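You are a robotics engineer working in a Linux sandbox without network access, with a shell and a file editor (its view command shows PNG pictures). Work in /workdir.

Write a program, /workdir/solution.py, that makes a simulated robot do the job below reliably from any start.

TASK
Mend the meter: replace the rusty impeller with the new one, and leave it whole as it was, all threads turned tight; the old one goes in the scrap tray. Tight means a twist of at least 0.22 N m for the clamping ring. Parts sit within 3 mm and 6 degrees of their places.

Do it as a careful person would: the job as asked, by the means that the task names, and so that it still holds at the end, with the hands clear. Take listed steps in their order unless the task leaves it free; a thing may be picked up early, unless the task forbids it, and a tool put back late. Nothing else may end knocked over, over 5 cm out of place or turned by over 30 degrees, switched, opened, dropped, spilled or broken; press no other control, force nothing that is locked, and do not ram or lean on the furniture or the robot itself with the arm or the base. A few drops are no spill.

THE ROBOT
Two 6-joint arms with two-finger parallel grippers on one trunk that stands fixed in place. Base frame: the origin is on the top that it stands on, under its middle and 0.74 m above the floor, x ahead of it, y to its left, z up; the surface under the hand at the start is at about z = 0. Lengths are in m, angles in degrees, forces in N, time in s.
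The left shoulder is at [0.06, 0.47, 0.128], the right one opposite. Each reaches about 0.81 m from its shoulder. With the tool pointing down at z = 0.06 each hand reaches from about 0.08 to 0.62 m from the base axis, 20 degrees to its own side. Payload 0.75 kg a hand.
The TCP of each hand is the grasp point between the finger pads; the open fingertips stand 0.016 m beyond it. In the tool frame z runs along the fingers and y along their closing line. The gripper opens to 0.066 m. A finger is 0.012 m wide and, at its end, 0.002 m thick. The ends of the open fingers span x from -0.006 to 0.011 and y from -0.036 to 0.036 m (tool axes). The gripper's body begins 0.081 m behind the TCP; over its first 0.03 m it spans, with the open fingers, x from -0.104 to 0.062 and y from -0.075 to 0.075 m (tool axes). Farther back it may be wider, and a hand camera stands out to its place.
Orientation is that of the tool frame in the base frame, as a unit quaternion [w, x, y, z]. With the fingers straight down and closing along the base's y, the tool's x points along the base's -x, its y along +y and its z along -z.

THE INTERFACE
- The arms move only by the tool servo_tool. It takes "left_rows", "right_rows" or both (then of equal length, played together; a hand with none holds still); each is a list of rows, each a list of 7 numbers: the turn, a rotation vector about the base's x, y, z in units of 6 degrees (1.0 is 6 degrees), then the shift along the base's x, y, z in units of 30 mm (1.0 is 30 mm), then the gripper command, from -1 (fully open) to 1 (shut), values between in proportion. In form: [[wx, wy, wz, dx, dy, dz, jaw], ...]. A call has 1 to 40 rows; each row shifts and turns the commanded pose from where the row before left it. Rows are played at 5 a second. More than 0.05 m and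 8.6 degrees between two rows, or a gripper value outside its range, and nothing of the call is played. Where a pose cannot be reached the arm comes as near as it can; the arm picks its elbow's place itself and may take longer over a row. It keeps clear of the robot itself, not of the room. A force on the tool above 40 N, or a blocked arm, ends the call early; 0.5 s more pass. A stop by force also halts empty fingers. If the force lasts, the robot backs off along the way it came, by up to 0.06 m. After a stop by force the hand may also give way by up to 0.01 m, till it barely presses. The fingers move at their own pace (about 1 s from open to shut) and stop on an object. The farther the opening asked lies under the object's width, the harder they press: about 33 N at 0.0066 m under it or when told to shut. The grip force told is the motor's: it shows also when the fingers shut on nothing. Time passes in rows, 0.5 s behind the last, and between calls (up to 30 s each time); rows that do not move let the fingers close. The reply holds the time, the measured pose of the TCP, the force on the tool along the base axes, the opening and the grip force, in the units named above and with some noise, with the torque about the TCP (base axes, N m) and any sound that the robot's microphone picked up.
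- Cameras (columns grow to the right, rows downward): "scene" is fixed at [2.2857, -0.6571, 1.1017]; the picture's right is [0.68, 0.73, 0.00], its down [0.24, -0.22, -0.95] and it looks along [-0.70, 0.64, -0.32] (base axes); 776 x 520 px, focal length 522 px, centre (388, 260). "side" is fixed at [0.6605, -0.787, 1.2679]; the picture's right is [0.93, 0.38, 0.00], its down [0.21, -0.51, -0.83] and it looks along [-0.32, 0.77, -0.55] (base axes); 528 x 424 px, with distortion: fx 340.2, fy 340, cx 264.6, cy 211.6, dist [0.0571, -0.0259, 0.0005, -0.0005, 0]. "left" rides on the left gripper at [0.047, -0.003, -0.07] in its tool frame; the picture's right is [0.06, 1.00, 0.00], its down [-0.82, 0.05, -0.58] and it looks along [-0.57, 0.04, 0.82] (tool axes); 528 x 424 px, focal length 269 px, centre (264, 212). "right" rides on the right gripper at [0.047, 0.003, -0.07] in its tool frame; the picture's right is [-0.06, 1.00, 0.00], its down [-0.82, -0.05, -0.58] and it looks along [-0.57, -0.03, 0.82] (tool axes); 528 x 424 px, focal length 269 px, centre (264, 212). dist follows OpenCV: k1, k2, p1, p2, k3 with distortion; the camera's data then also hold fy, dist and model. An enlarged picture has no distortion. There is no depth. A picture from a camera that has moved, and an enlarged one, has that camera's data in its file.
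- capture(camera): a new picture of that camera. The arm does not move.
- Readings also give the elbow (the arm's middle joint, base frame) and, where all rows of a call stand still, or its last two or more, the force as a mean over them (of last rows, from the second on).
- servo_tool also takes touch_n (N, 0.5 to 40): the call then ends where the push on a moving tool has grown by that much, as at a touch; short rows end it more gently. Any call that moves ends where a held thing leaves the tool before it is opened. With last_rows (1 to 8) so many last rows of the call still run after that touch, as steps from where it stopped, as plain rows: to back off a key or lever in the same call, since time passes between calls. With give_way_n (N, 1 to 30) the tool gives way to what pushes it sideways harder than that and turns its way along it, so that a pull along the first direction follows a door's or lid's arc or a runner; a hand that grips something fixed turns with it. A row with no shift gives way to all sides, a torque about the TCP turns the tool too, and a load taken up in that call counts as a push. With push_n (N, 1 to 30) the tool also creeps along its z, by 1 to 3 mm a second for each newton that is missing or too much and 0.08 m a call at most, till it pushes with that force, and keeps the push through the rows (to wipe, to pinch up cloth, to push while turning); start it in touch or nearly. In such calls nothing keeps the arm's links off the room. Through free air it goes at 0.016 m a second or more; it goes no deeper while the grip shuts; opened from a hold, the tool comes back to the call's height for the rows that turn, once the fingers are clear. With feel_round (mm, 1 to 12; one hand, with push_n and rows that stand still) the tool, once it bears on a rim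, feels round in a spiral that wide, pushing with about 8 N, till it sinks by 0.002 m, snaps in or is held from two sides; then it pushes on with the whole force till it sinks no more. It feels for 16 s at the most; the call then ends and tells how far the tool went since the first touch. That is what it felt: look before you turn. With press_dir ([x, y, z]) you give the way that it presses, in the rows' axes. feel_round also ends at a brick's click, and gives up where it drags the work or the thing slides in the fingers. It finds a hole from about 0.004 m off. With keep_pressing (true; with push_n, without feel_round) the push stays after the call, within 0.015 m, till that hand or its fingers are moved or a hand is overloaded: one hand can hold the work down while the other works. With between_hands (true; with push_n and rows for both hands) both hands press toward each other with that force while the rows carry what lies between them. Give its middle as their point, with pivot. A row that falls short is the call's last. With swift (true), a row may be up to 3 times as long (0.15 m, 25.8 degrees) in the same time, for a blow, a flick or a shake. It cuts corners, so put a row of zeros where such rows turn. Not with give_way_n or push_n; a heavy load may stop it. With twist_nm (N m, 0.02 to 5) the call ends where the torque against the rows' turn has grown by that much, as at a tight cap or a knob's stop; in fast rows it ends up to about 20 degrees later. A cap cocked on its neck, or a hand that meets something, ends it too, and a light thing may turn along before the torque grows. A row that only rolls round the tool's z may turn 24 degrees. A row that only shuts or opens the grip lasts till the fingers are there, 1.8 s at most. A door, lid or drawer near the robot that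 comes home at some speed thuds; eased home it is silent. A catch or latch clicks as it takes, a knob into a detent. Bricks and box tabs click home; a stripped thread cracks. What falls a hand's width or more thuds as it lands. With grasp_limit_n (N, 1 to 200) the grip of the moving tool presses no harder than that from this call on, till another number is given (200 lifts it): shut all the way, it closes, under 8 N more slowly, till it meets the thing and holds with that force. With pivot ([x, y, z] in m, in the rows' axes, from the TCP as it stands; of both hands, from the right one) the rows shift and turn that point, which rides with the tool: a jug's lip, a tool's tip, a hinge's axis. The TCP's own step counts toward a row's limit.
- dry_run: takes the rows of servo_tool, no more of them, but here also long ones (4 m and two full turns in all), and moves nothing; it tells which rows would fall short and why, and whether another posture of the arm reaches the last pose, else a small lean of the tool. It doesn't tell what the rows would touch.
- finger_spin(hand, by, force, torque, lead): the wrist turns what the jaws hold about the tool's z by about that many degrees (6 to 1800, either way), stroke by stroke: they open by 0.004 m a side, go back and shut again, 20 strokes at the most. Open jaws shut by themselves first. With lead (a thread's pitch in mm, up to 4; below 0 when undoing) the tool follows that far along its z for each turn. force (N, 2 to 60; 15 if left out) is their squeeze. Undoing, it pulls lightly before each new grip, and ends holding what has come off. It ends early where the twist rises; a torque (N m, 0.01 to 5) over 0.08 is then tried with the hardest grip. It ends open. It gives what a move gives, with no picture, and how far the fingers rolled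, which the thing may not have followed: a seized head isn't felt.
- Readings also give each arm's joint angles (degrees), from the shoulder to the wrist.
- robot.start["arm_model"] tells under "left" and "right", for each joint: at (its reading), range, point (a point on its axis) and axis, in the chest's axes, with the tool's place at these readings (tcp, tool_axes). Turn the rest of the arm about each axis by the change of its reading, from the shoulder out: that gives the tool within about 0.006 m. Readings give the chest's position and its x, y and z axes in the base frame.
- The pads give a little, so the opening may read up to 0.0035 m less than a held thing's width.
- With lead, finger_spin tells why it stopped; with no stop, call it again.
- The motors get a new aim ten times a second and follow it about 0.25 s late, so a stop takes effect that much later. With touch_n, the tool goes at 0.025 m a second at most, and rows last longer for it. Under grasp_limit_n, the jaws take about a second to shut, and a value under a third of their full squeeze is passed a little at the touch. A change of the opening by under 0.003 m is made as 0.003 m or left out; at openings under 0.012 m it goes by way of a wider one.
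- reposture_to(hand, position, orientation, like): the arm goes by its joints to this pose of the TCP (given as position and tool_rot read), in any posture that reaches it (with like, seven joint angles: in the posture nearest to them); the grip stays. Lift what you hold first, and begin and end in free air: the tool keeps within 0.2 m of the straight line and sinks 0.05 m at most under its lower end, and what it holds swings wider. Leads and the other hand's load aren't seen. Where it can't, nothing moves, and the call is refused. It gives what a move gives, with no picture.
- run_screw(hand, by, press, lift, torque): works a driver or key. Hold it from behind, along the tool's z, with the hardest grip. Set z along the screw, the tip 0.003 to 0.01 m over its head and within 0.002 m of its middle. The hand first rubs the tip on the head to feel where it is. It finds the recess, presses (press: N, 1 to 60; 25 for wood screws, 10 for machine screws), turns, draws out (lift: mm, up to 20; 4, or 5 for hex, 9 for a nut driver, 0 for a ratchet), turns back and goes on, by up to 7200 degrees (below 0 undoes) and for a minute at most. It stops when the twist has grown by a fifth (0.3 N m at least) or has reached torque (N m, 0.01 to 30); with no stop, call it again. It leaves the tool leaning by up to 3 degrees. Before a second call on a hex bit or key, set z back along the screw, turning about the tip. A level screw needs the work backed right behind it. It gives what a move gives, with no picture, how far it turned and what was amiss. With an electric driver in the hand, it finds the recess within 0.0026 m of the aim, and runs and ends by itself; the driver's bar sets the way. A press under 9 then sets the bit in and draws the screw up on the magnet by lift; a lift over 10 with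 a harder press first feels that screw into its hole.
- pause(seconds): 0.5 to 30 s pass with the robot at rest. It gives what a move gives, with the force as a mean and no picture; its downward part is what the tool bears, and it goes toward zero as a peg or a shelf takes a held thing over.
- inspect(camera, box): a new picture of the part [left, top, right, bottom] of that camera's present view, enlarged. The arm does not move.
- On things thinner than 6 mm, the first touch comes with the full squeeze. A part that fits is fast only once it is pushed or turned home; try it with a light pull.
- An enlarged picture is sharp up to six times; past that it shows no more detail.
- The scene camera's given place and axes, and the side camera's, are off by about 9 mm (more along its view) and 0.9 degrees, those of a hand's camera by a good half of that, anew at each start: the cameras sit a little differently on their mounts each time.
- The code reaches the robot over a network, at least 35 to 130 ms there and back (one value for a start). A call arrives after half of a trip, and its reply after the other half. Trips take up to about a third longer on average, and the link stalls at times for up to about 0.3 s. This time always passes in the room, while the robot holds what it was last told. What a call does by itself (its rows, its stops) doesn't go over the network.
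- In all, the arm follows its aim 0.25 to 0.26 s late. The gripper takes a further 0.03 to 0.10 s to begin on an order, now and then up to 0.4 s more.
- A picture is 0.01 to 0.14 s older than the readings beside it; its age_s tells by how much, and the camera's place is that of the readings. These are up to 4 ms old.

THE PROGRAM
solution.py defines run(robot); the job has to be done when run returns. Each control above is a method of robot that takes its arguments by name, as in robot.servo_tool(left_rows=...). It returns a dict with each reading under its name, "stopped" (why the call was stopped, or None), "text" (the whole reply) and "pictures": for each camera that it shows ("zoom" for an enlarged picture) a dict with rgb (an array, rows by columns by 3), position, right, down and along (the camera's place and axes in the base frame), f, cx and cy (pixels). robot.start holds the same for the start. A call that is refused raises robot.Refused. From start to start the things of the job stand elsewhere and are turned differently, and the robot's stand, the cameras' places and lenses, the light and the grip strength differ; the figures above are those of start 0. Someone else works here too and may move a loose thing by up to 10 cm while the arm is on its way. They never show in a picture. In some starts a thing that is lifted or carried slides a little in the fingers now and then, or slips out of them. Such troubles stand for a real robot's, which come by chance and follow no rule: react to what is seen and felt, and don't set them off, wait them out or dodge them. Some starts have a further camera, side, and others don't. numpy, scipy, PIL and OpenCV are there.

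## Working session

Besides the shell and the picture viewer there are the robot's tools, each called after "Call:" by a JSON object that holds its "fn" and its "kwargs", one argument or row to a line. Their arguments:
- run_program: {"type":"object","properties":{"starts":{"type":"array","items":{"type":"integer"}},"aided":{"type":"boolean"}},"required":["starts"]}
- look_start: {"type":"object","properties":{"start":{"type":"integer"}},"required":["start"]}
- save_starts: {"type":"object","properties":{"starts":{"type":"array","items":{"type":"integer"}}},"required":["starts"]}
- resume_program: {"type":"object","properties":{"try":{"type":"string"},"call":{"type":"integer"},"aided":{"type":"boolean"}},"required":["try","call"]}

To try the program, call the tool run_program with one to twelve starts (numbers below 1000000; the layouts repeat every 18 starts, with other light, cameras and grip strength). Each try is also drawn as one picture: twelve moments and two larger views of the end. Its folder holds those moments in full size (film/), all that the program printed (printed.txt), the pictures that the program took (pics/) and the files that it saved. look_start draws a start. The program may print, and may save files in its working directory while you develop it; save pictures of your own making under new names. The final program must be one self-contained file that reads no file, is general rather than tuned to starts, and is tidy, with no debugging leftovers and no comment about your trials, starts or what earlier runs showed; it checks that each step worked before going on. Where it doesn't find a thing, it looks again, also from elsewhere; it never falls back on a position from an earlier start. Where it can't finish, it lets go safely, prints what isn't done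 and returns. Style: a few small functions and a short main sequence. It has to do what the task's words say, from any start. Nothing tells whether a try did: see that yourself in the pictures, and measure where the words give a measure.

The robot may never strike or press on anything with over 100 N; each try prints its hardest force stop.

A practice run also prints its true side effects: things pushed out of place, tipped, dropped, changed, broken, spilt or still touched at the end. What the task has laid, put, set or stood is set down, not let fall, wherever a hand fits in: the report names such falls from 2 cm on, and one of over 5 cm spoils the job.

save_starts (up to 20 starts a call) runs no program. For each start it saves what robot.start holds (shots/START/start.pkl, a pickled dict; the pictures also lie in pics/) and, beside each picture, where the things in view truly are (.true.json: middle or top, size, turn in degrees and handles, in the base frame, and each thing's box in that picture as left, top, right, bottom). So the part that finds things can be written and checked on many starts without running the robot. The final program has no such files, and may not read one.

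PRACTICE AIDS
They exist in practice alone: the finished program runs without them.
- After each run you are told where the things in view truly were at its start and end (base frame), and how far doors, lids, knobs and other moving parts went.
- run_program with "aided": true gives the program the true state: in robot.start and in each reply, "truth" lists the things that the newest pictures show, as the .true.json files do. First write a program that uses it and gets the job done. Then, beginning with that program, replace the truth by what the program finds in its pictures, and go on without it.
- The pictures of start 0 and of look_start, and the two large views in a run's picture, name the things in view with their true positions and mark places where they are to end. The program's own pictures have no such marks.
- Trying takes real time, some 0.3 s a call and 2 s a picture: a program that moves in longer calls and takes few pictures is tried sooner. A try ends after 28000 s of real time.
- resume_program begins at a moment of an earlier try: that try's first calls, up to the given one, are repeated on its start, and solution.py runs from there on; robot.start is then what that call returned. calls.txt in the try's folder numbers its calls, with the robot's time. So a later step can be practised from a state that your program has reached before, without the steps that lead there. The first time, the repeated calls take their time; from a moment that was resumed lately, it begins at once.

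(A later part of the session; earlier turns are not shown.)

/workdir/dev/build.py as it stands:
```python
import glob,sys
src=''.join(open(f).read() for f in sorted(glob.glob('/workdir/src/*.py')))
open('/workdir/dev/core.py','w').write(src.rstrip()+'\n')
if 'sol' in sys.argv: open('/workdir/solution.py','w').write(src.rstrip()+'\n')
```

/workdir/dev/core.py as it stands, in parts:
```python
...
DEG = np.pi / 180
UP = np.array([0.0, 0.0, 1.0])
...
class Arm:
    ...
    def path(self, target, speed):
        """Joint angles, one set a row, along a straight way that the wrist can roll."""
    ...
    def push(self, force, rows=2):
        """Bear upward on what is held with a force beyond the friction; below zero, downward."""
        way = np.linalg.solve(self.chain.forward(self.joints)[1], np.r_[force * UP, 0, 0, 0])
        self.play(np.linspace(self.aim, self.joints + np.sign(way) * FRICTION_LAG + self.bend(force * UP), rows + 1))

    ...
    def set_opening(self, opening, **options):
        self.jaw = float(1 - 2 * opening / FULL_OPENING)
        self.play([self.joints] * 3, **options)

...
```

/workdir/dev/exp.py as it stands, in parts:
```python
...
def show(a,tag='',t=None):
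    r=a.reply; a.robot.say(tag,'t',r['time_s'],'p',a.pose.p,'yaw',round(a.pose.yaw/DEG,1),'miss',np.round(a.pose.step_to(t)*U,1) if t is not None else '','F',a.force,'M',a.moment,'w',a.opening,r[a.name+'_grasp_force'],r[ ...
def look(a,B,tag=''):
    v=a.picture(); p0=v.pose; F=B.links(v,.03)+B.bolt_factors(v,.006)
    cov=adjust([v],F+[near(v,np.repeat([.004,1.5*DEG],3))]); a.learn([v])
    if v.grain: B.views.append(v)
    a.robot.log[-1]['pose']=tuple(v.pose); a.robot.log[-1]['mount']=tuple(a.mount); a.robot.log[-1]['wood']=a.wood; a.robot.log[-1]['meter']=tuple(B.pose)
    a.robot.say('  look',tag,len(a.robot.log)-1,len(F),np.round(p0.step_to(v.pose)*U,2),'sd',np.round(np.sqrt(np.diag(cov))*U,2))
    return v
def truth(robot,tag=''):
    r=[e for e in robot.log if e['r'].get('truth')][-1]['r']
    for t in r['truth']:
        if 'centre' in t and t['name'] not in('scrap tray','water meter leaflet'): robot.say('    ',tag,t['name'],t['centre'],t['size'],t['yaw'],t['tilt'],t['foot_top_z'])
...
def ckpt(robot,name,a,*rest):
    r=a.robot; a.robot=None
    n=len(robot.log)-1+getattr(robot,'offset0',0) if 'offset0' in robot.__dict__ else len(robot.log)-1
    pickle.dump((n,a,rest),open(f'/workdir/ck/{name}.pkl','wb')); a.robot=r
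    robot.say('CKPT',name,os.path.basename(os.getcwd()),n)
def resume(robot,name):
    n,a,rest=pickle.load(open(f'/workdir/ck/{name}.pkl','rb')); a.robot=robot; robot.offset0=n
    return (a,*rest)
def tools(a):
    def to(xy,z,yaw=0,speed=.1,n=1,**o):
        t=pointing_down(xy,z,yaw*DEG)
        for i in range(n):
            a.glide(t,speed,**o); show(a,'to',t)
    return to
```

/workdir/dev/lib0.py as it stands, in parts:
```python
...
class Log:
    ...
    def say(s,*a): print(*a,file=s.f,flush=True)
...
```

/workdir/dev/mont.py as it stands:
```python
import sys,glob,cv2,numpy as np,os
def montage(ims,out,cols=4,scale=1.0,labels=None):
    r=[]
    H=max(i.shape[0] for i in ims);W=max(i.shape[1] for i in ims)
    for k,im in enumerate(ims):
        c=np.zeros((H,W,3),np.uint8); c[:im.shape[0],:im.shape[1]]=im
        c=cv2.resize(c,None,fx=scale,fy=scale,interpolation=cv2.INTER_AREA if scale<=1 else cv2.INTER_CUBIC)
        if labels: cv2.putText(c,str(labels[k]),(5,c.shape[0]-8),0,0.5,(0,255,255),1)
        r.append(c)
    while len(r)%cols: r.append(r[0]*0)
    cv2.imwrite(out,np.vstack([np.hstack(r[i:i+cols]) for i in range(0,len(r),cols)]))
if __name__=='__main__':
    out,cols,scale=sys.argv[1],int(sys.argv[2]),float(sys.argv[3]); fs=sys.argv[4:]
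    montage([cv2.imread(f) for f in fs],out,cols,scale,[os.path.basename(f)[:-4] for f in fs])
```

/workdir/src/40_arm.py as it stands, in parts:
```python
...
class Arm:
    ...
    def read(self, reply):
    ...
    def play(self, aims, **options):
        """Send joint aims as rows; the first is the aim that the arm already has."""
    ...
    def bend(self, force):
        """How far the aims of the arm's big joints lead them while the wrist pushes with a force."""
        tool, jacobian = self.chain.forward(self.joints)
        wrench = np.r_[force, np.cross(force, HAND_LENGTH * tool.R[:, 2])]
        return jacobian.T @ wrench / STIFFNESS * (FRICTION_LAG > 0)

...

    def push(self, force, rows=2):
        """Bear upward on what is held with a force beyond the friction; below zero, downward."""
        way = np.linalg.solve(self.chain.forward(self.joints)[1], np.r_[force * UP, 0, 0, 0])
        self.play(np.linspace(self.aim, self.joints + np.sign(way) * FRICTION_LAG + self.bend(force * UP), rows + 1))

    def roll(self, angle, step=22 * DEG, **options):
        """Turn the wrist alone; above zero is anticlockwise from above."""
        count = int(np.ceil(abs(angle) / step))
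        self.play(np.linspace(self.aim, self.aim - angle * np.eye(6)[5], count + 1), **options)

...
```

View /workdir/my/m1.png

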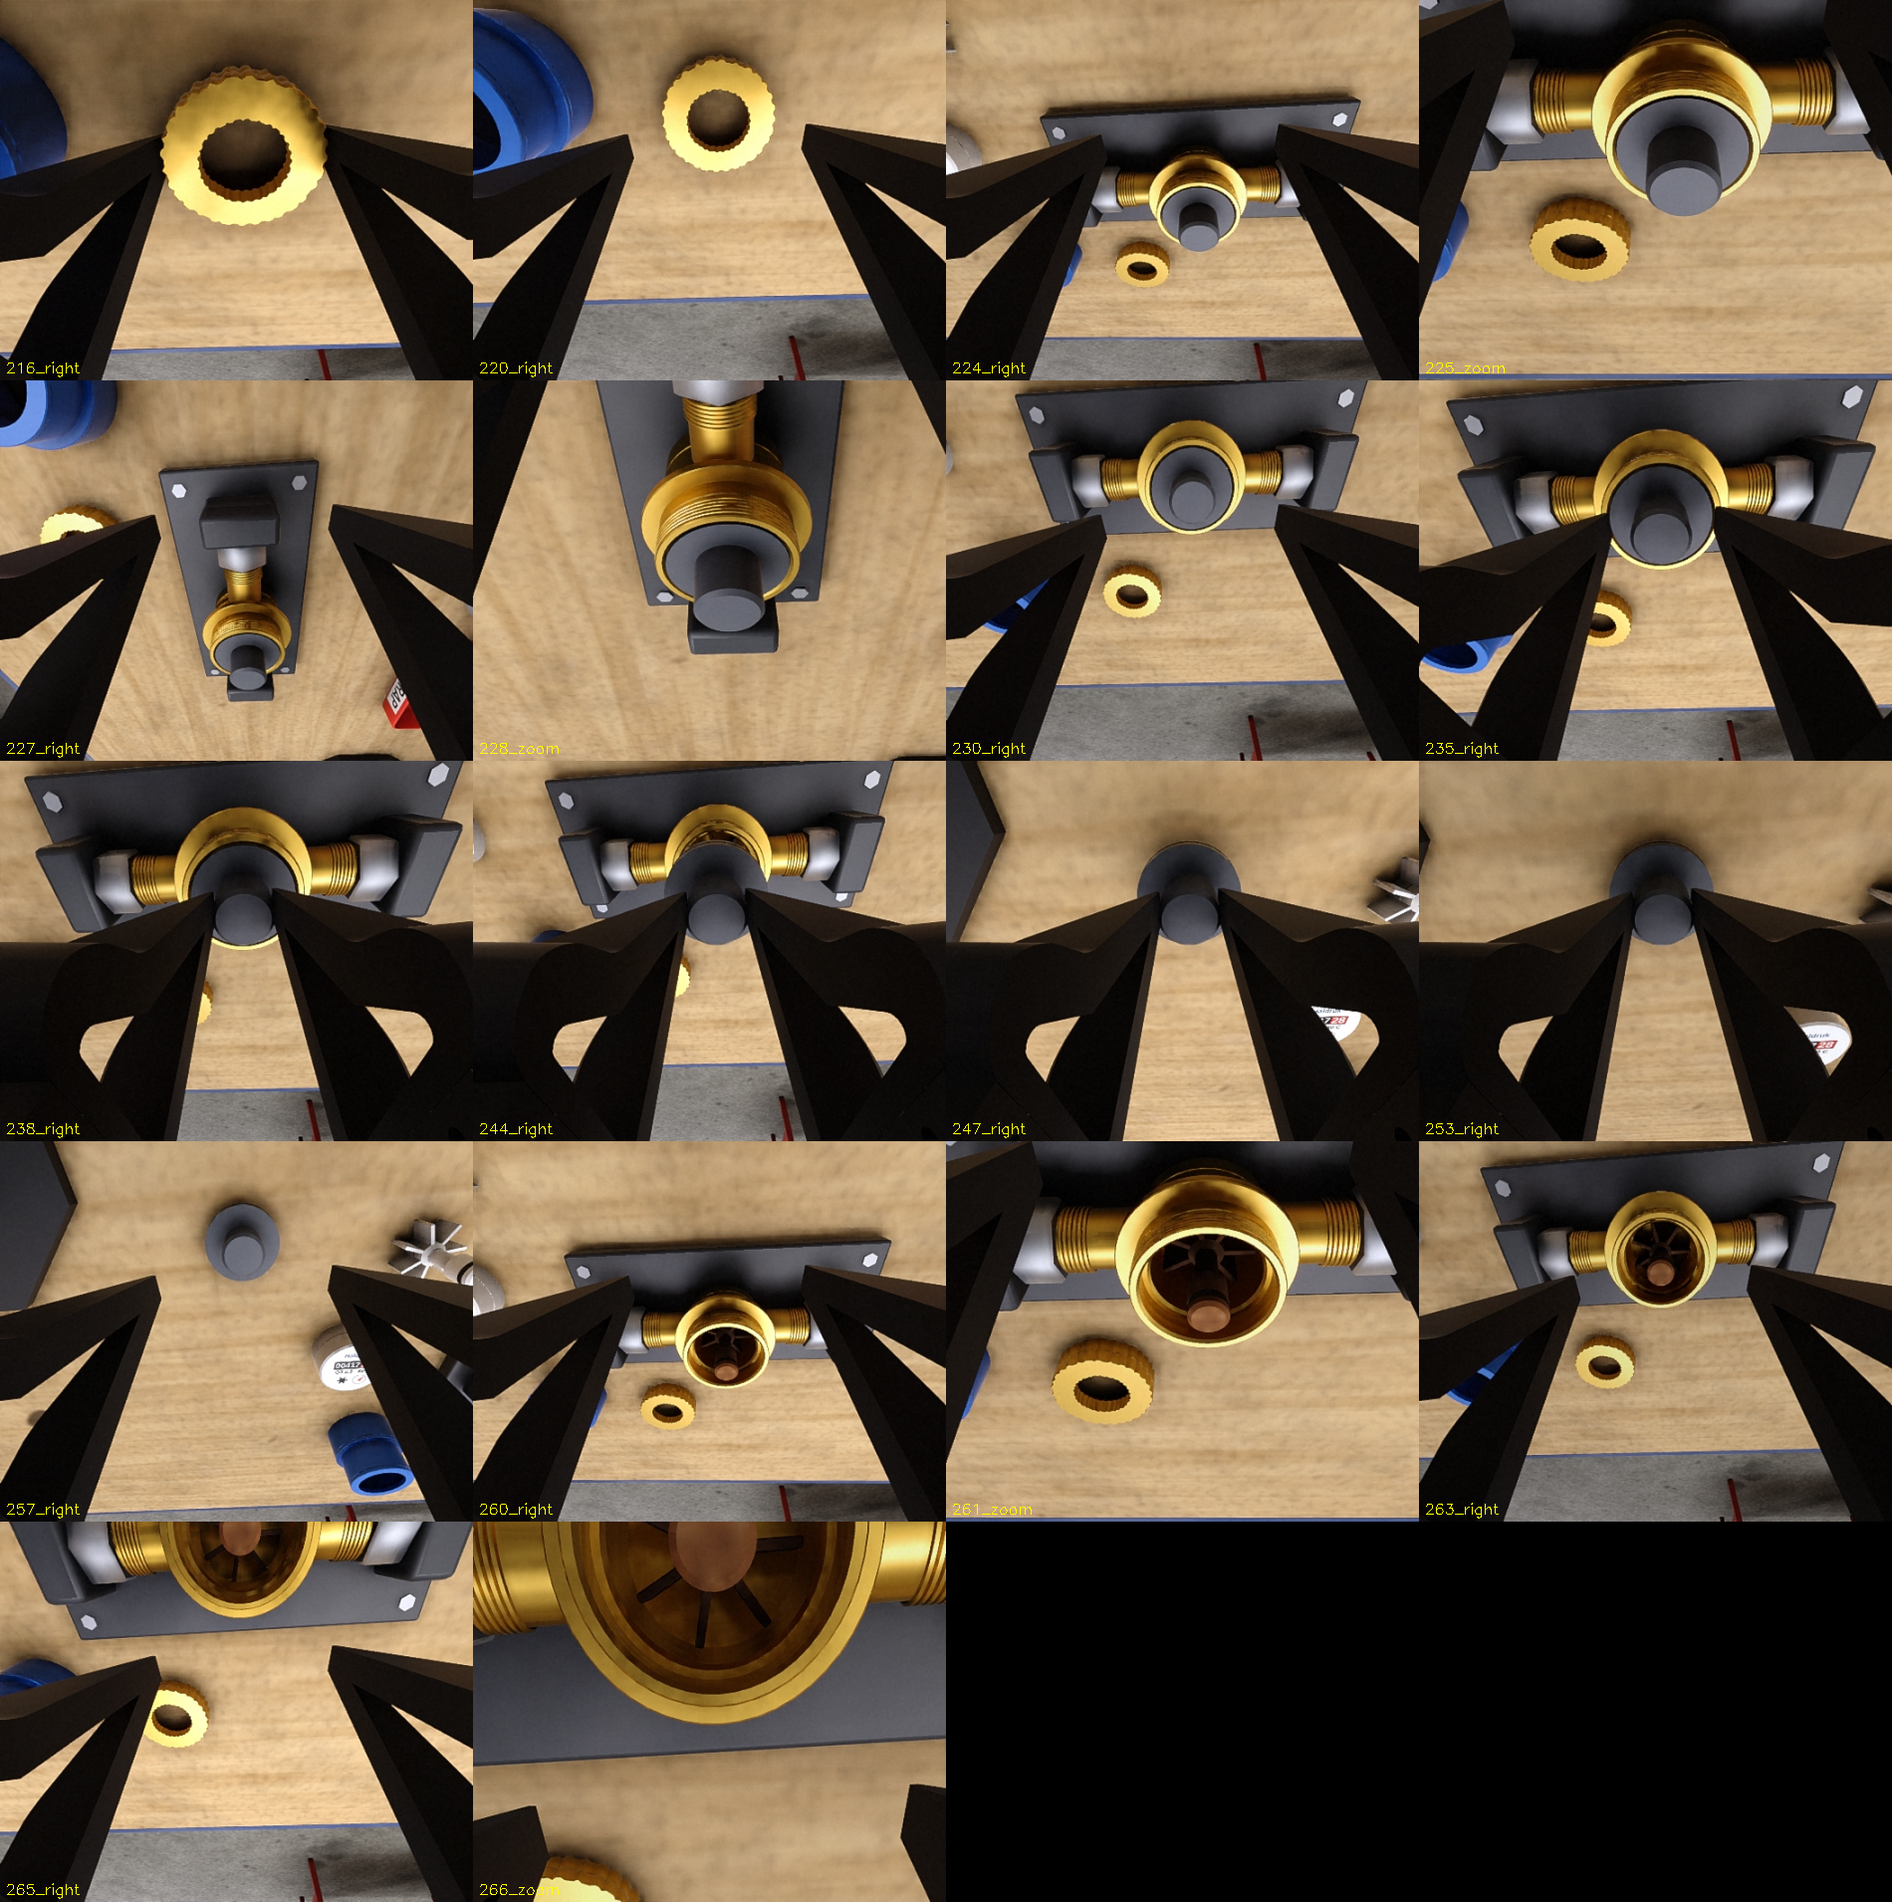

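```bash
cd /workdir; cat > solution.py <<'E'
import sys; sys.path.insert(0,'/workdir/dev')
from exp import *
@main
def run(robot):
    a,B=resume(robot,'open'); M=(.245,0); to=tools(a)
    to(M,.125); a.set_opening(.03); to(M,.105); look(a,B); to(M,.09); to(M,.082); look(a,B)
    a.set_opening(0); show(a,'shut'); look(a,B); truth(robot)
    for z in (.09,.1,.115,.135): to(M,z)
    look(a,B); truth(robot)
    S=(.25,-.29)
    to(S,.135); to(S,.075); look(a,B); truth(robot)
    for z in (.064,.058,.054): to(S,z)
    a.push(-1); show(a,'push'); look(a,B); truth(robot)
    a.push(0); a.set_opening(.04); to(S,.1); a.set_opening(.066); look(a,B); truth(robot); to(S,.13)
    to((.19,0),.11); look(a,B); robot.inspect(camera='right',box=[150,150,380,380])
    to((.26,0),.1); look(a,B); robot.inspect(camera='right',box=[150,0,380,200])
    N=(.141,-.167)
    to((.26,0),.13); to((.141,-.25),.12,90); to((.141,-.25),.06,90); look(a,B); robot.inspect(camera='right',box=[180,180,350,350]);
    to((.141,-.25),.1,90); to(N,.1); look(a,B); a.set_opening(.035); to(N,.075); to(N,.063); look(a,B); to(N,.054)
    a.set_opening(0); show(a,'shut'); look(a,B); truth(robot)
    to(N,.135); to(M,.145); to(M,.13); look(a,B); truth(robot)
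    robot.pause(seconds=.5); ckpt(robot,'newin',a,B)
    for z in (.12,.11,.1,.094,.088,.084,.081): to(M,z)
    a.push(-2); show(a,'push'); look(a,B); truth(robot)
    a.push(0); a.set_opening(.03); to(M,.12); a.set_opening(.066); look(a,B); truth(robot)
    robot.pause(seconds=.5); ckpt(robot,'newdone',a,B)
E
```

```text
(no output)
```

Call:
{"fn": "resume_program", "kwargs": {
  "try": "011_start0",
  "call": 231,
  "aided": true
}}

```text
start 0: the program ran to its end; ended at 345 s after 69 calls; force stops 0; side effects: none; picture: runs/012_start0/film.png
truly, at the start (base frame, m): new impeller middle [0.141, -0.167, 0.025], turned 99.0 degrees; meter register middle [0.245, 0.0, 0.087], turned 90.0 degrees; meter hood middle [0.245, 0.0, 0.077], turned 90.0 degrees; scrap top [0.02, 0.14, 0.004], turned 90.0 degrees; scrap tray middle [0.02, 0.14, 0.015], turned 90.0 degrees
truly, at the end (base frame, m): new impeller middle [0.245, 0.001, 0.053], turned 99.0 degrees; sealing plate middle [0.13, -0.277, 0.014], turned 89.0 degrees; meter register middle [0.22, -0.201, 0.013], turned 90.0 degrees; clamping ring middle [0.361, -0.061, 0.008], turned -72.0 degrees; meter hood middle [0.342, -0.16, 0.027], turned 90.0 degrees; rusty impeller middle [0.251, -0.289, 0.025], turned 91.0 degrees; scrap top [0.02, 0.14, 0.004], turned 90.0 degrees; scrap tray middle [0.02, 0.14, 0.015], turned 90.0 degrees; water meter leaflet middle [-0.184, -0.03, 0.133], turned 90.0 degrees
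```

```bash
cd /workdir; cat runs/012_start0/log.txt | grep -v -e "plate" -e register -e hood -e "ring" | cut -c1-170; P=runs/012_start0/pics; python3 dev/mont.py my/m1.png 4 0.9 $(ls $P/*png | tail -20 | head -20)
```

```text
to t 277.3 p [0.2475 0.0006 0.1229] yaw 0.3 miss [-2.5 -0.6  2.1  0.5 -0.2 -0.3] F [ 7.2 16.3  1.6] M [ 0.13 -0.01  0.11] w 0.0656 0.1  
to t 279.4 p [ 0.2444 -0.0026  0.1013] yaw 0.4 miss [ 0.6  2.6  3.7  0.7 -0.4 -0.4] F [ 6.6 12.6 -0.5] M [-0.08 -0.03  0.11] w 0.0296 0.1  
  look  4 7 [ 0.37  0.24  0.51 -0.   -0.   -0.  ] sd [0.06 0.13 0.06 0.03 0.02 0.01]
to t 280.7 p [ 0.2448 -0.0016  0.0852] yaw -0.3 miss [ 0.2  1.6  4.8  0.9 -0.3  0.3] F [1.5 2.9 4.2] M [-0.08  0.07  0.09] w 0.0296 0.0  
to t 281.5 p [0.2451 0.0001 0.0804] yaw -0.3 miss [-0.1 -0.1  1.6  0.2 -0.   0.3] F [ 5.9 14.  -0.4] M [-0.09  0.06  0.1 ] w 0.0296 0.1  
  look  7 6 [-0.17 -0.44  0.03  0.01  0.04  0.07] sd [0.1  0.17 0.13 0.04 0.03 0.02]
shut t 283.1 p [0.2447 0.0001 0.0803] yaw -0.2 miss  F [ 5.7 14.1  0.4] M [-0.12  0.    0.09] w 0.0115 33.3  
  look  9 6 [-0.11  0.05 -0.12  0.02 -0.04 -0.01] sd [0.11 0.23 0.13 0.06 0.03 0.03]
      new impeller [0.141, -0.167, 0.025] [0.035, 0.036, 0.05] 99.0 0 [0.0, 0.05]
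      rusty impeller [0.245, 0.001, 0.053] [0.035, 0.036, 0.05] 90.0 0 [0.028, 0.078]
to t 284.1 p [0.2452 0.0007 0.088 ] yaw -0.2 miss [-0.2 -0.7  2.  -0.2  0.1  0.2] F [ 0.3 -0.9 -5.5] M [0.16 0.01 0.03] w 0.0115 32.6  
to t 284.9 p [ 0.2446 -0.0001  0.097 ] yaw -0.0 miss [ 0.4  0.1  3.   0.4 -0.3  0. ] F [-0.8 -2.3 -4.3] M [ 0.11 -0.1  -0.11] w 0.0115 33.1  
to t 285.6 p [ 0.2447 -0.0001  0.1143] yaw 0.0 miss [ 0.3  0.1  0.7  0.1  0.1 -0. ] F [-0.1 -0.3 -4.9] M [0.11 0.01 0.04] w 0.0115 32.9  
to t 286.6 p [ 0.2449 -0.0003  0.1314] yaw 0.1 miss [ 0.1  0.3  3.6  0.3  0.1 -0.1] F [-0.6 -0.8 -4.7] M [ 0.12  0.03 -0.01] w 0.0115 32.7  
  look  14 7 [ 0.41  0.68 -0.36 -0.05  0.02 -0.07] sd [0.05 0.12 0.03 0.02 0.01 0.01]
      new impeller [0.141, -0.167, 0.025] [0.035, 0.036, 0.05] 99.0 0 [0.0, 0.05]
      rusty impeller [0.245, 0.0, 0.104] [0.035, 0.036, 0.05] 90.0 1 [0.079, 0.129]
to t 290.5 p [ 0.2498 -0.2907  0.1401] yaw -0.1 miss [ 0.2  0.7 -5.1 -0.2  0.4  0.1] F [5.6 5.3 0.1] M [ 0.14 -0.02 -0.11] w 0.0115 33.4  
to t 291.9 p [ 0.2496 -0.2914  0.071 ] yaw -0.0 miss [ 0.4  1.4  4.   0.7 -0.6  0. ] F [1.1 0.7 3.2] M [-0.05  0.13  0.05] w 0.0115 33.2  
  look  17 3 [-0.5   0.73  0.68  0.14  0.07  0.08] sd [0.11 0.29 0.12 0.1  0.04 0.02]
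      new impeller [0.141, -0.167, 0.025] [0.035, 0.036, 0.05] 99.0 0 [0.0, 0.05]
      rusty impeller [0.249, -0.292, 0.044] [0.035, 0.036, 0.05] 90.0 1 [0.018, 0.069]
to t 293.0 p [ 0.2493 -0.2908  0.0611] yaw 0.0 miss [ 0.7  0.8  2.9  0.5 -0.5 -0. ] F [0.2 2.2 3.7] M [-0.04  0.09 -0.13] w 0.0115 33.1  
to t 293.8 p [ 0.25   -0.2905  0.0558] yaw 0.0 miss [ 0.   0.5  2.2  0.3 -0.4 -0. ] F [0.3 1.7 3.4] M [-0.09  0.09 -0.04] w 0.0115 32.9  
to t 294.6 p [ 0.2502 -0.29    0.0542] yaw 0.1 miss [-0.2  0.  -0.2  0.2 -0.2 -0.1] F [1.3 1.6 3.6] M [-0.06  0.09 -0.12] w 0.0115 33.7  
push t 295.5 p [ 0.2493 -0.2909  0.0529] yaw 0.1 miss  F [ 2.7  2.8 10.3] M [-0.02  0.2  -0.05] w 0.0115 33.1  
  look  22 4 [ 0.01  0.71 -0.13 -0.18  0.02 -0.06] sd [0.08 0.21 0.1  0.08 0.03 0.02]
      new impeller [0.141, -0.167, 0.025] [0.035, 0.036, 0.05] 99.0 0 [0.0, 0.05]
      rusty impeller [0.249, -0.292, 0.025] [0.035, 0.036, 0.05] 90.0 0 [0.0, 0.05]
to t 300.2 p [ 0.2524 -0.287   0.103 ] yaw 0.1 miss [-2.4 -3.  -3.  -0.8  0.9 -0.1] F [-1.6  0.5 -5.4] M [ 0.04 -0.09 -0.05] w 0.0395 0.0  
  look  27 5 [-0.35  0.11 -0.78  0.02 -0.1   0.  ] sd [0.07 0.13 0.05 0.04 0.02 0.01]
      new impeller [0.141, -0.167, 0.025] [0.035, 0.036, 0.05] 99.0 0 [0.0, 0.05]
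      rusty impeller [0.251, -0.289, 0.025] [0.035, 0.036, 0.05] 91.0 0 [0.0, 0.05]
to t 302.9 p [ 0.2506 -0.2896  0.1315] yaw -0.3 miss [-0.6 -0.4 -1.5 -0.3  0.3  0.3] F [-0.9  0.  -4.9] M [ 0.04 -0.12 -0.07] w 0.0655 0.0  
to t 306.6 p [ 0.1898 -0.0007  0.1064] yaw 0.0 miss [ 0.2  0.7  3.6  0.8 -0.6 -0. ] F [ -4.2 -13.3  -1.9] M [ 0.06 -0.1   0.08] w 0.0655 0.0  
  look  30 5 [ 0.25 -0.51  0.3   0.02  0.02  0.01] sd [0.05 0.07 0.05 0.02 0.01 0.01]
to t 308.4 p [ 0.2562 -0.0002  0.0986] yaw -0.1 miss [ 3.8  0.2  1.4  0.1 -0.2  0.1] F [ -6.6 -13.2  -1.9] M [ 0.08  0.06 -0.12] w 0.0655 0.1  
  look  33 6 [-0.49  0.07 -0.31 -0.01 -0.05 -0.01] sd [0.07 0.11 0.07 0.02 0.02 0.02]
to t 309.7 p [0.2587 0.0016 0.1268] yaw 0.0 miss [ 1.3 -1.6  3.2  0.2 -0.2 -0. ] F [-1.9 -0.3 -4.4] M [ 0.1  -0.09 -0.14] w 0.0655 0.0  
to t 313.1 p [ 0.1409 -0.2505  0.1262] yaw 90.0 miss [ 0.1  0.5 -6.2 -0.5  0.4 -0. ] F [1.5 6.5 2. ] M [ 0.04 -0.05 -0.08] w 0.0655 0.1  
to t 314.4 p [ 0.141  -0.2495  0.059 ] yaw 90.3 miss [-0.  -0.5  1.   0.5 -0.  -0.3] F [-0.5  1.4  2.9] M [-0.11  0.01  0.01] w 0.0655 0.1  
  look  38 6 [ 0.28  1.38  0.77 -0.19 -0.03 -0.  ] sd [0.14 0.07 0.05 0.03 0.05 0.02]
to t 315.9 p [ 0.1406 -0.2504  0.0994] yaw 90.4 miss [ 0.4  0.4  0.6 -0.2  0.1 -0.4] F [-0.8 -1.8 -5.8] M [ 0.08 -0.08  0.1 ] w 0.0655 0.1  
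to t 319.1 p [ 0.1411 -0.169   0.098 ] yaw -0.1 miss [-0.1  2.   2.  -0.6 -0.4  0.1] F [-1.  -8.3 -2. ] M [-0.03  0.09  0.1 ] w 0.0655 0.0  
  look  42 6 [ 0.13 -0.31 -0.88  0.05 -0.15  0.08] sd [0.05 0.09 0.06 0.02 0.02 0.01]
to t 321.9 p [ 0.1403 -0.1694  0.0704] yaw -0.2 miss [ 0.7  2.4  4.6  0.5 -0.4  0.2] F [1.1 0.4 4. ] M [-0.08  0.08  0.06] w 0.0346 0.1  
to t 322.6 p [ 0.141  -0.1671  0.062 ] yaw -0.2 miss [ 0.   0.1  1.   0.8 -0.3  0.2] F [1.5 1.6 4.8] M [-0.11  0.11  0.05] w 0.0346 0.0  
  look  46 5 [ 0.13  0.94  0.76 -0.27  0.07 -0.17] sd [0.06 0.16 0.06 0.06 0.02 0.02]
to t 323.7 p [ 0.1412 -0.1669  0.0534] yaw 0.1 miss [-0.2 -0.1  0.6  0.   0.3 -0.1] F [1.2 1.1 4.4] M [-0.06  0.09 -0.04] w 0.0346 0.1  
shut t 325.0 p [ 0.141  -0.1667  0.0522] yaw 0.1 miss  F [0.6 2.9 5. ] M [-0.21 -0.06 -0.05] w 0.0116 33.4  
  look  49 5 [ 0.18  0.61  0.   -0.19  0.04  0.02] sd [0.05 0.1  0.04 0.04 0.02 0.01]
      new impeller [0.141, -0.168, 0.025] [0.035, 0.036, 0.05] 99.0 0 [0.0, 0.05]
to t 326.9 p [ 0.1408 -0.1664  0.1403] yaw 0.3 miss [ 0.2 -0.6 -5.3 -1.   0.4 -0.3] F [-0.1 -1.6 -5.3] M [ 0.07 -0.04  0.03] w 0.0116 32.9  
to t 329.5 p [ 0.2411 -0.0017  0.1365] yaw -0.1 miss [ 3.9  1.7  8.5  0.8 -0.2  0.1] F [ -5.9 -13.5  -5.1] M [ 0.07 -0.04 -0.09] w 0.0116 32.9  
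to t 330.2 p [ 0.2446 -0.0011  0.1264] yaw -0.1 miss [ 0.4  1.1  3.6  1.  -0.2  0.1] F [0.4 2.  4.8] M [-0.12 -0.02 -0.12] w 0.0116 32.7  
  look  53 7 [-0.16 -0.05  0.1   0.07 -0.05 -0.02] sd [0.05 0.12 0.03 0.02 0.01 0.01]
      new impeller [0.245, -0.001, 0.099] [0.035, 0.036, 0.05] 99.0 2 [0.073, 0.125]
CKPT newin 012_start0 285
to t 332.9 p [0.246  0.0003 0.1188] yaw 0.1 miss [-1.  -0.3  1.2  0.3 -0.  -0.1] F [ 5.7 15.   1.5] M [-0.13  0.    0.  ] w 0.0116 33.0  
to t 333.6 p [0.2456 0.0001 0.1118] yaw 0.2 miss [-0.6 -0.1 -1.8  0.2 -0.  -0.2] F [4.  9.9 3.1] M [-0.09  0.1   0.01] w 0.0116 33.0  
to t 334.4 p [ 0.2458 -0.0003  0.1014] yaw 0.1 miss [-0.8  0.3 -1.4 -0.2  0.  -0.1] F [0.7 2.7 3.3] M [-0.1   0.01  0.03] w 0.0116 33.5  
to t 335.1 p [ 0.2452 -0.0006  0.0908] yaw 0.1 miss [-0.2  0.6  3.2  0.5 -0.1 -0.1] F [-0.9 -3.9  0.7] M [ 0.06 -0.03  0.12] w 0.0116 33.0  
to t 335.9 p [ 0.2444 -0.0006  0.0851] yaw 0.1 miss [ 0.6  0.6  2.9  0.2 -0.3 -0.1] F [ 6.4 13.2  1.3] M [-0.05 -0.04  0.03] w 0.0116 33.3  
to t 336.6 p [0.2447 0.0002 0.0849] yaw -0.0 miss [ 0.3 -0.2 -0.9 -0.1 -0.2  0. ] F [-2.9 -7.  -0.6] M [-0.09  0.09  0.08] w 0.0116 32.7  
to t 337.4 p [0.2449 0.0001 0.0801] yaw -0.0 miss [ 0.1 -0.1  0.9  0.3 -0.3  0.1] F [ 1.9  5.8 10.7] M [-0.19  0.02  0.11] w 0.0116 33.1  
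push t 338.4 p [0.2451 0.0005 0.0801] yaw -0.2 miss  F [-1.2 -2.  -1.8] M [ 0.11  0.02 -0.02] w 0.0116 33.3  
  look  63 6 [-0.09 -0.6   0.07  0.05  0.03  0.03] sd [0.1  0.22 0.12 0.06 0.03 0.02]
      new impeller [0.245, 0.001, 0.053] [0.035, 0.036, 0.05] 99.0 1 [0.028, 0.078]
to t 341.9 p [0.2452 0.0014 0.1161] yaw -0.0 miss [-0.2 -1.4  3.9  0.3 -0.4  0. ] F [-0.5 -1.2 -5.6] M [ 0.08 -0.04 -0.07] w 0.0296 0.0  
  look  68 6 [ 0.18  0.56 -0.51 -0.1   0.02 -0.04] sd [0.05 0.09 0.04 0.02 0.01 0.01]
      new impeller [0.245, 0.001, 0.053] [0.035, 0.036, 0.05] 99.0 0 [0.028, 0.078]
CKPT newdone 012_start0 300
```

View /workdir/my/m1.png

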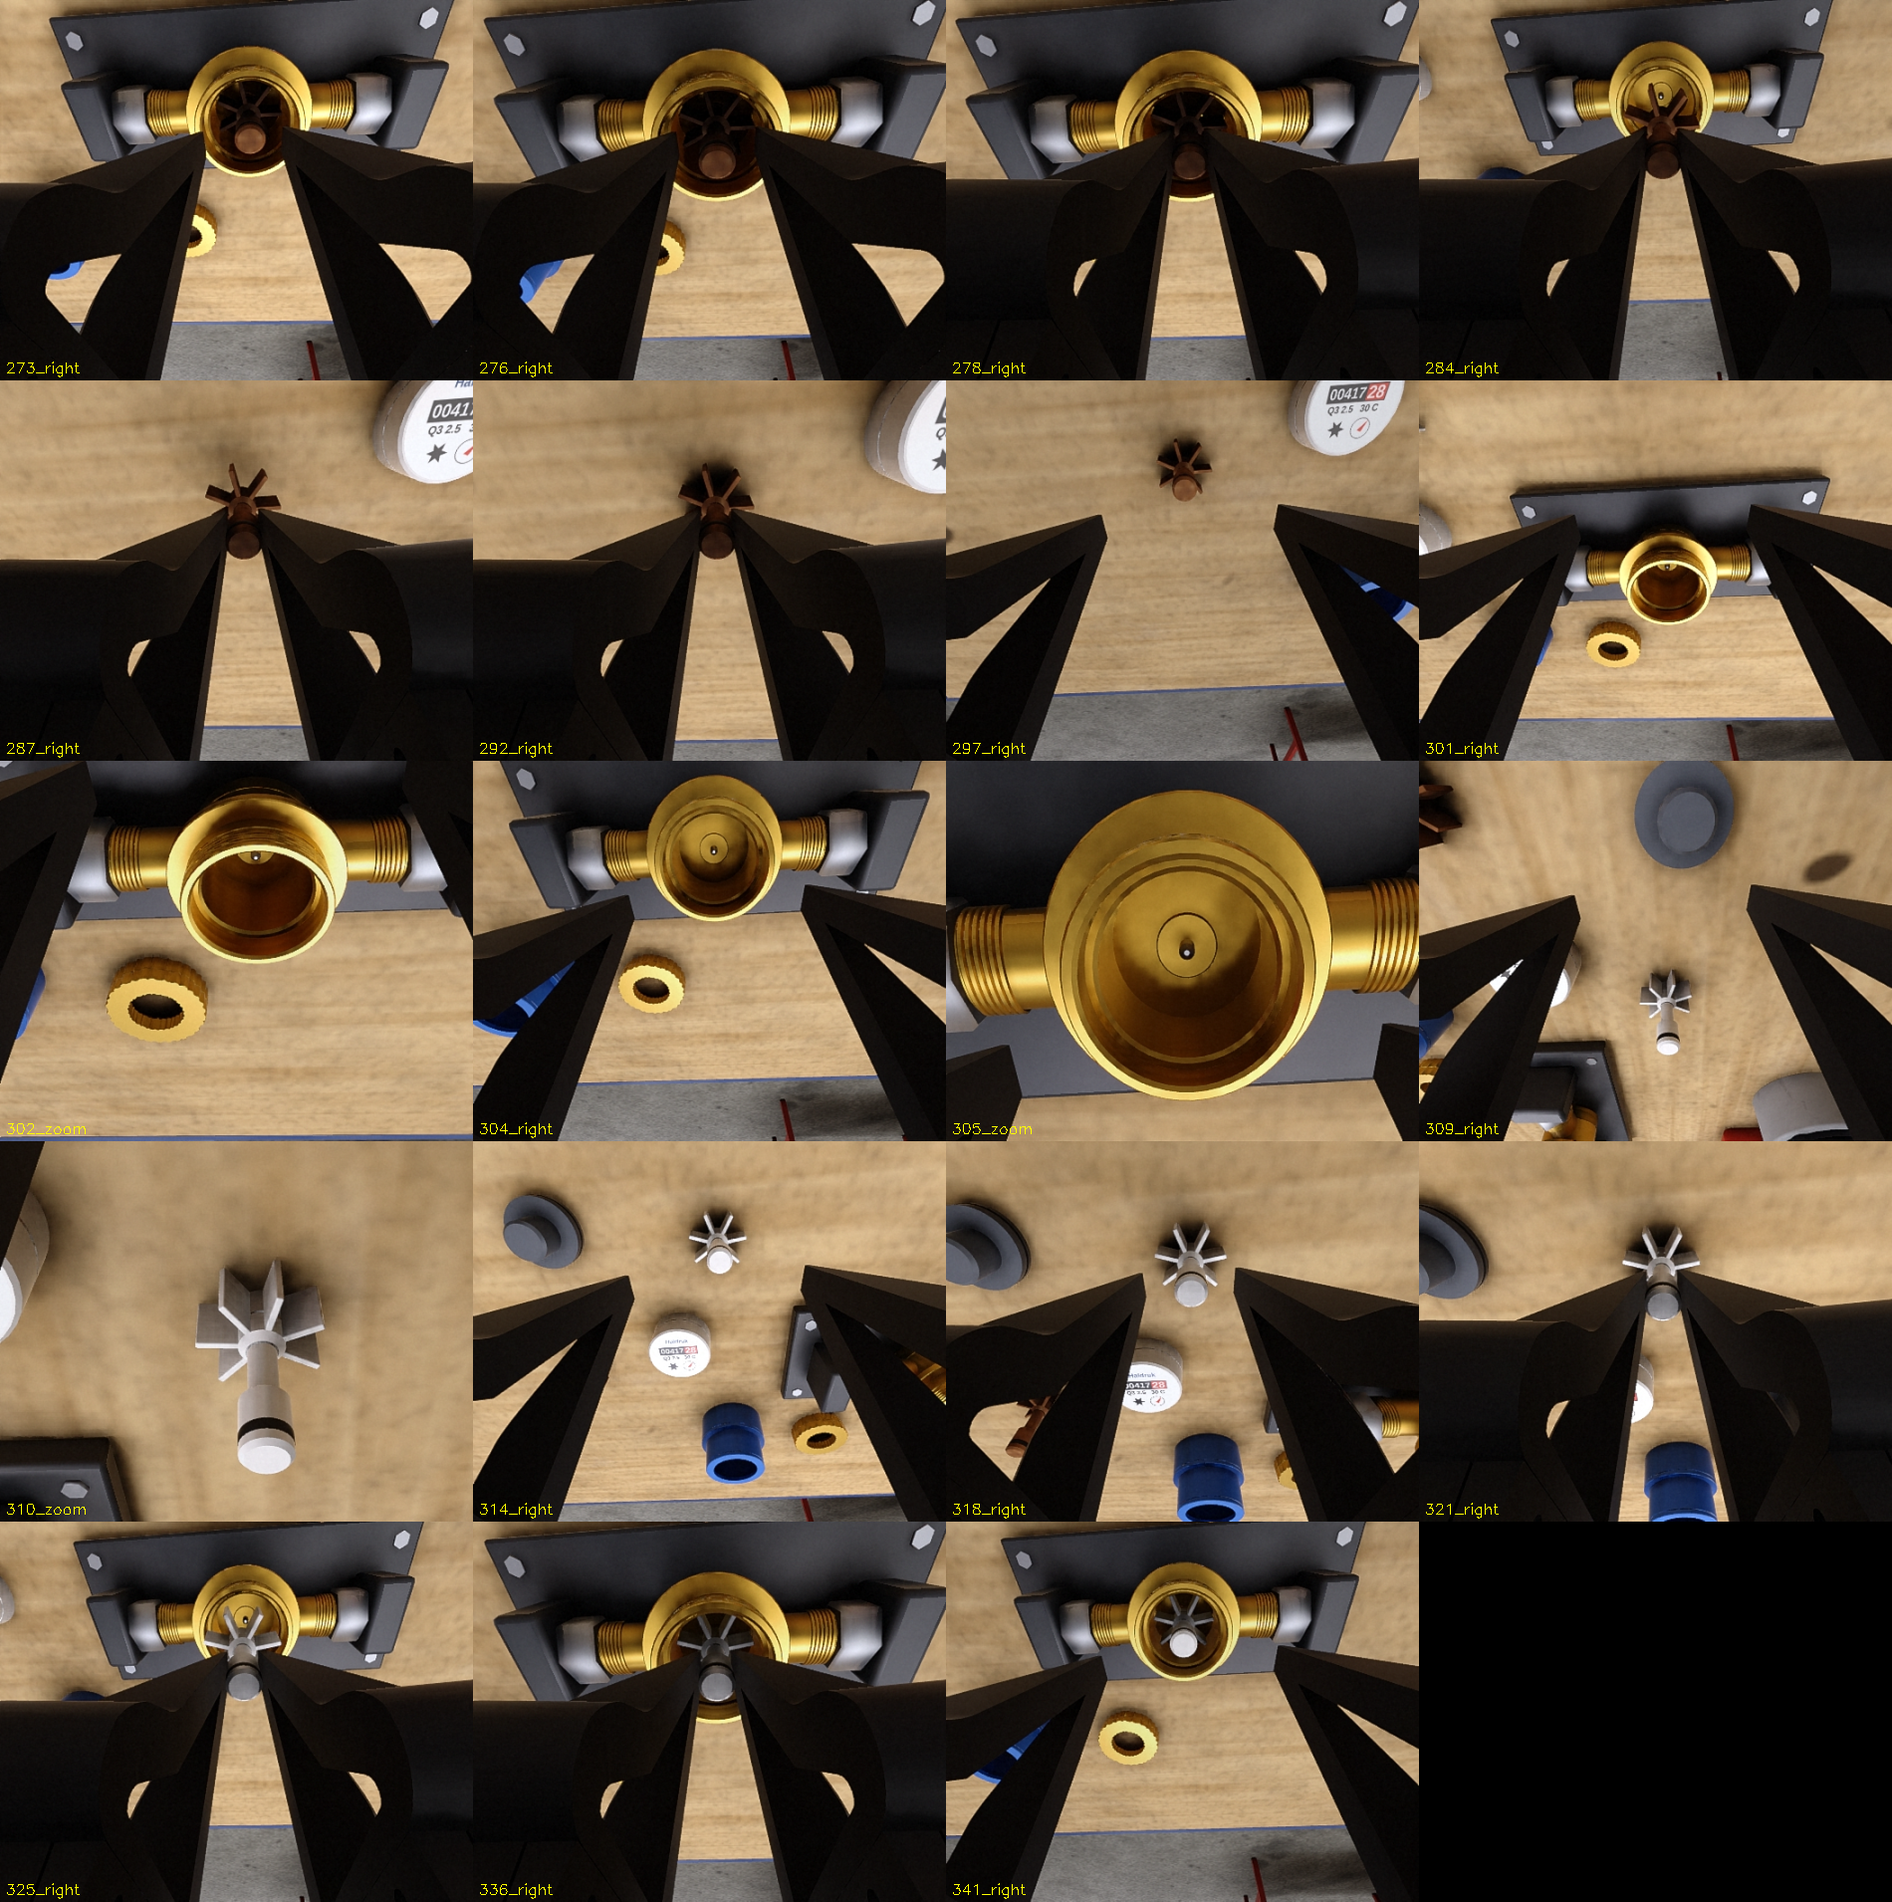

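```bash
cd /workdir; python3 - <<'E'
s=open('src/40_arm.py').read()
a=s.index("    def push("); b=s.index("    def roll(")
s=s[:a]+'''    def press(self, force, rows=2):
        """Bear down with a force, the joints' friction included."""
        self.play(np.linspace(self.aim, self.joints + self.bend(-force * UP), rows + 1))

'''+s[b:]
open('src/40_arm.py','w').write(s)
E
python3 dev/build.py
cat > solution.py <<'E'
import sys; sys.path.insert(0,'/workdir/dev')
from exp import *
@main
def run(robot):
    a,B=resume(robot,'newdone'); M=(.245,0); to=tools(a)
    S=(.13,-.277)
    to(M,.13); to(S,.13); to(S,.08); look(a,B); a.set_opening(.045); to(S,.055); to(S,.042); to(S,.035)
    a.set_opening(0); show(a,'shut'); truth(robot)
    to(S,.14); to(M,.15); to(M,.13); look(a,B); truth(robot)
    for z in (.12,.11,.102,.096,.091): to(M,z)
    a.press(8); show(a,'push'); look(a,B); truth(robot)
    a.press(0); a.set_opening(.045); to(M,.13); a.set_opening(.066); look(a,B); truth(robot)
    S=(.361,-.061)
    to(S,.12); to(S,.07); look(a,B); to(S,.045); to(S,.03); to(S,.021); look(a,B)
    a.set_opening(0); show(a,'shut'); look(a,B); truth(robot)
    to(S,.13); to(M,.135,158); to(M,.115,158); look(a,B); truth(robot)
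    robot.pause(seconds=.5); ckpt(robot,'ringover',a,B)
    for z in (.105,.097,.091,.086): to(M,z,158)
    a.press(7); show(a,'push'); look(a,B); truth(robot)
    for k in range(9):
        for i in range(2):
            a.roll(-90*DEG,twist_nm=.3); show(a,'turn')
            if a.reply['stopped']: break
        st=a.reply['stopped']
        if st: robot.say(a.reply['text'])
        look(a,B); truth(robot)
        if st: break
        a.press(0); a.set_opening(.066); show(a,'open')
        a.roll(180*DEG); show(a,'rollback')
        a.set_opening(0); a.press(7); show(a,'shut')
    robot.pause(seconds=.5); ckpt(robot,'tight',a,B)
E
```

```text
(no output)
```

Call:
{"fn": "resume_program", "kwargs": {
  "try": "012_start0",
  "call": 300,
  "aided": true
}}

```text
start 0: the program ran to its end; ended at 434 s after 73 calls; force stops 0; side effects: wm ring is still touched; picture: runs/013_start0/film.png
truly, at the start (base frame, m): new impeller middle [0.141, -0.167, 0.025], turned 99.0 degrees; meter register middle [0.245, 0.0, 0.087], turned 90.0 degrees; meter hood middle [0.245, 0.0, 0.077], turned 90.0 degrees; scrap top [0.02, 0.14, 0.004], turned 90.0 degrees; scrap tray middle [0.02, 0.14, 0.015], turned 90.0 degrees
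truly, at the end (base frame, m): new impeller middle [0.245, 0.001, 0.053], turned 99.0 degrees; sealing plate middle [0.245, 0.0, 0.07], turned 89.0 degrees; meter register middle [0.22, -0.201, 0.013], turned 90.0 degrees; clamping ring middle [0.245, 0.0, 0.068], turned 139.0 degrees; meter hood middle [0.342, -0.16, 0.027], turned 90.0 degrees; rusty impeller middle [0.251, -0.289, 0.025], turned 91.0 degrees; scrap top [0.02, 0.14, 0.004], turned 90.0 degrees; scrap tray middle [0.02, 0.14, 0.015], turned 90.0 degrees; water meter leaflet middle [-0.184, -0.03, 0.133], turned 90.0 degrees
```

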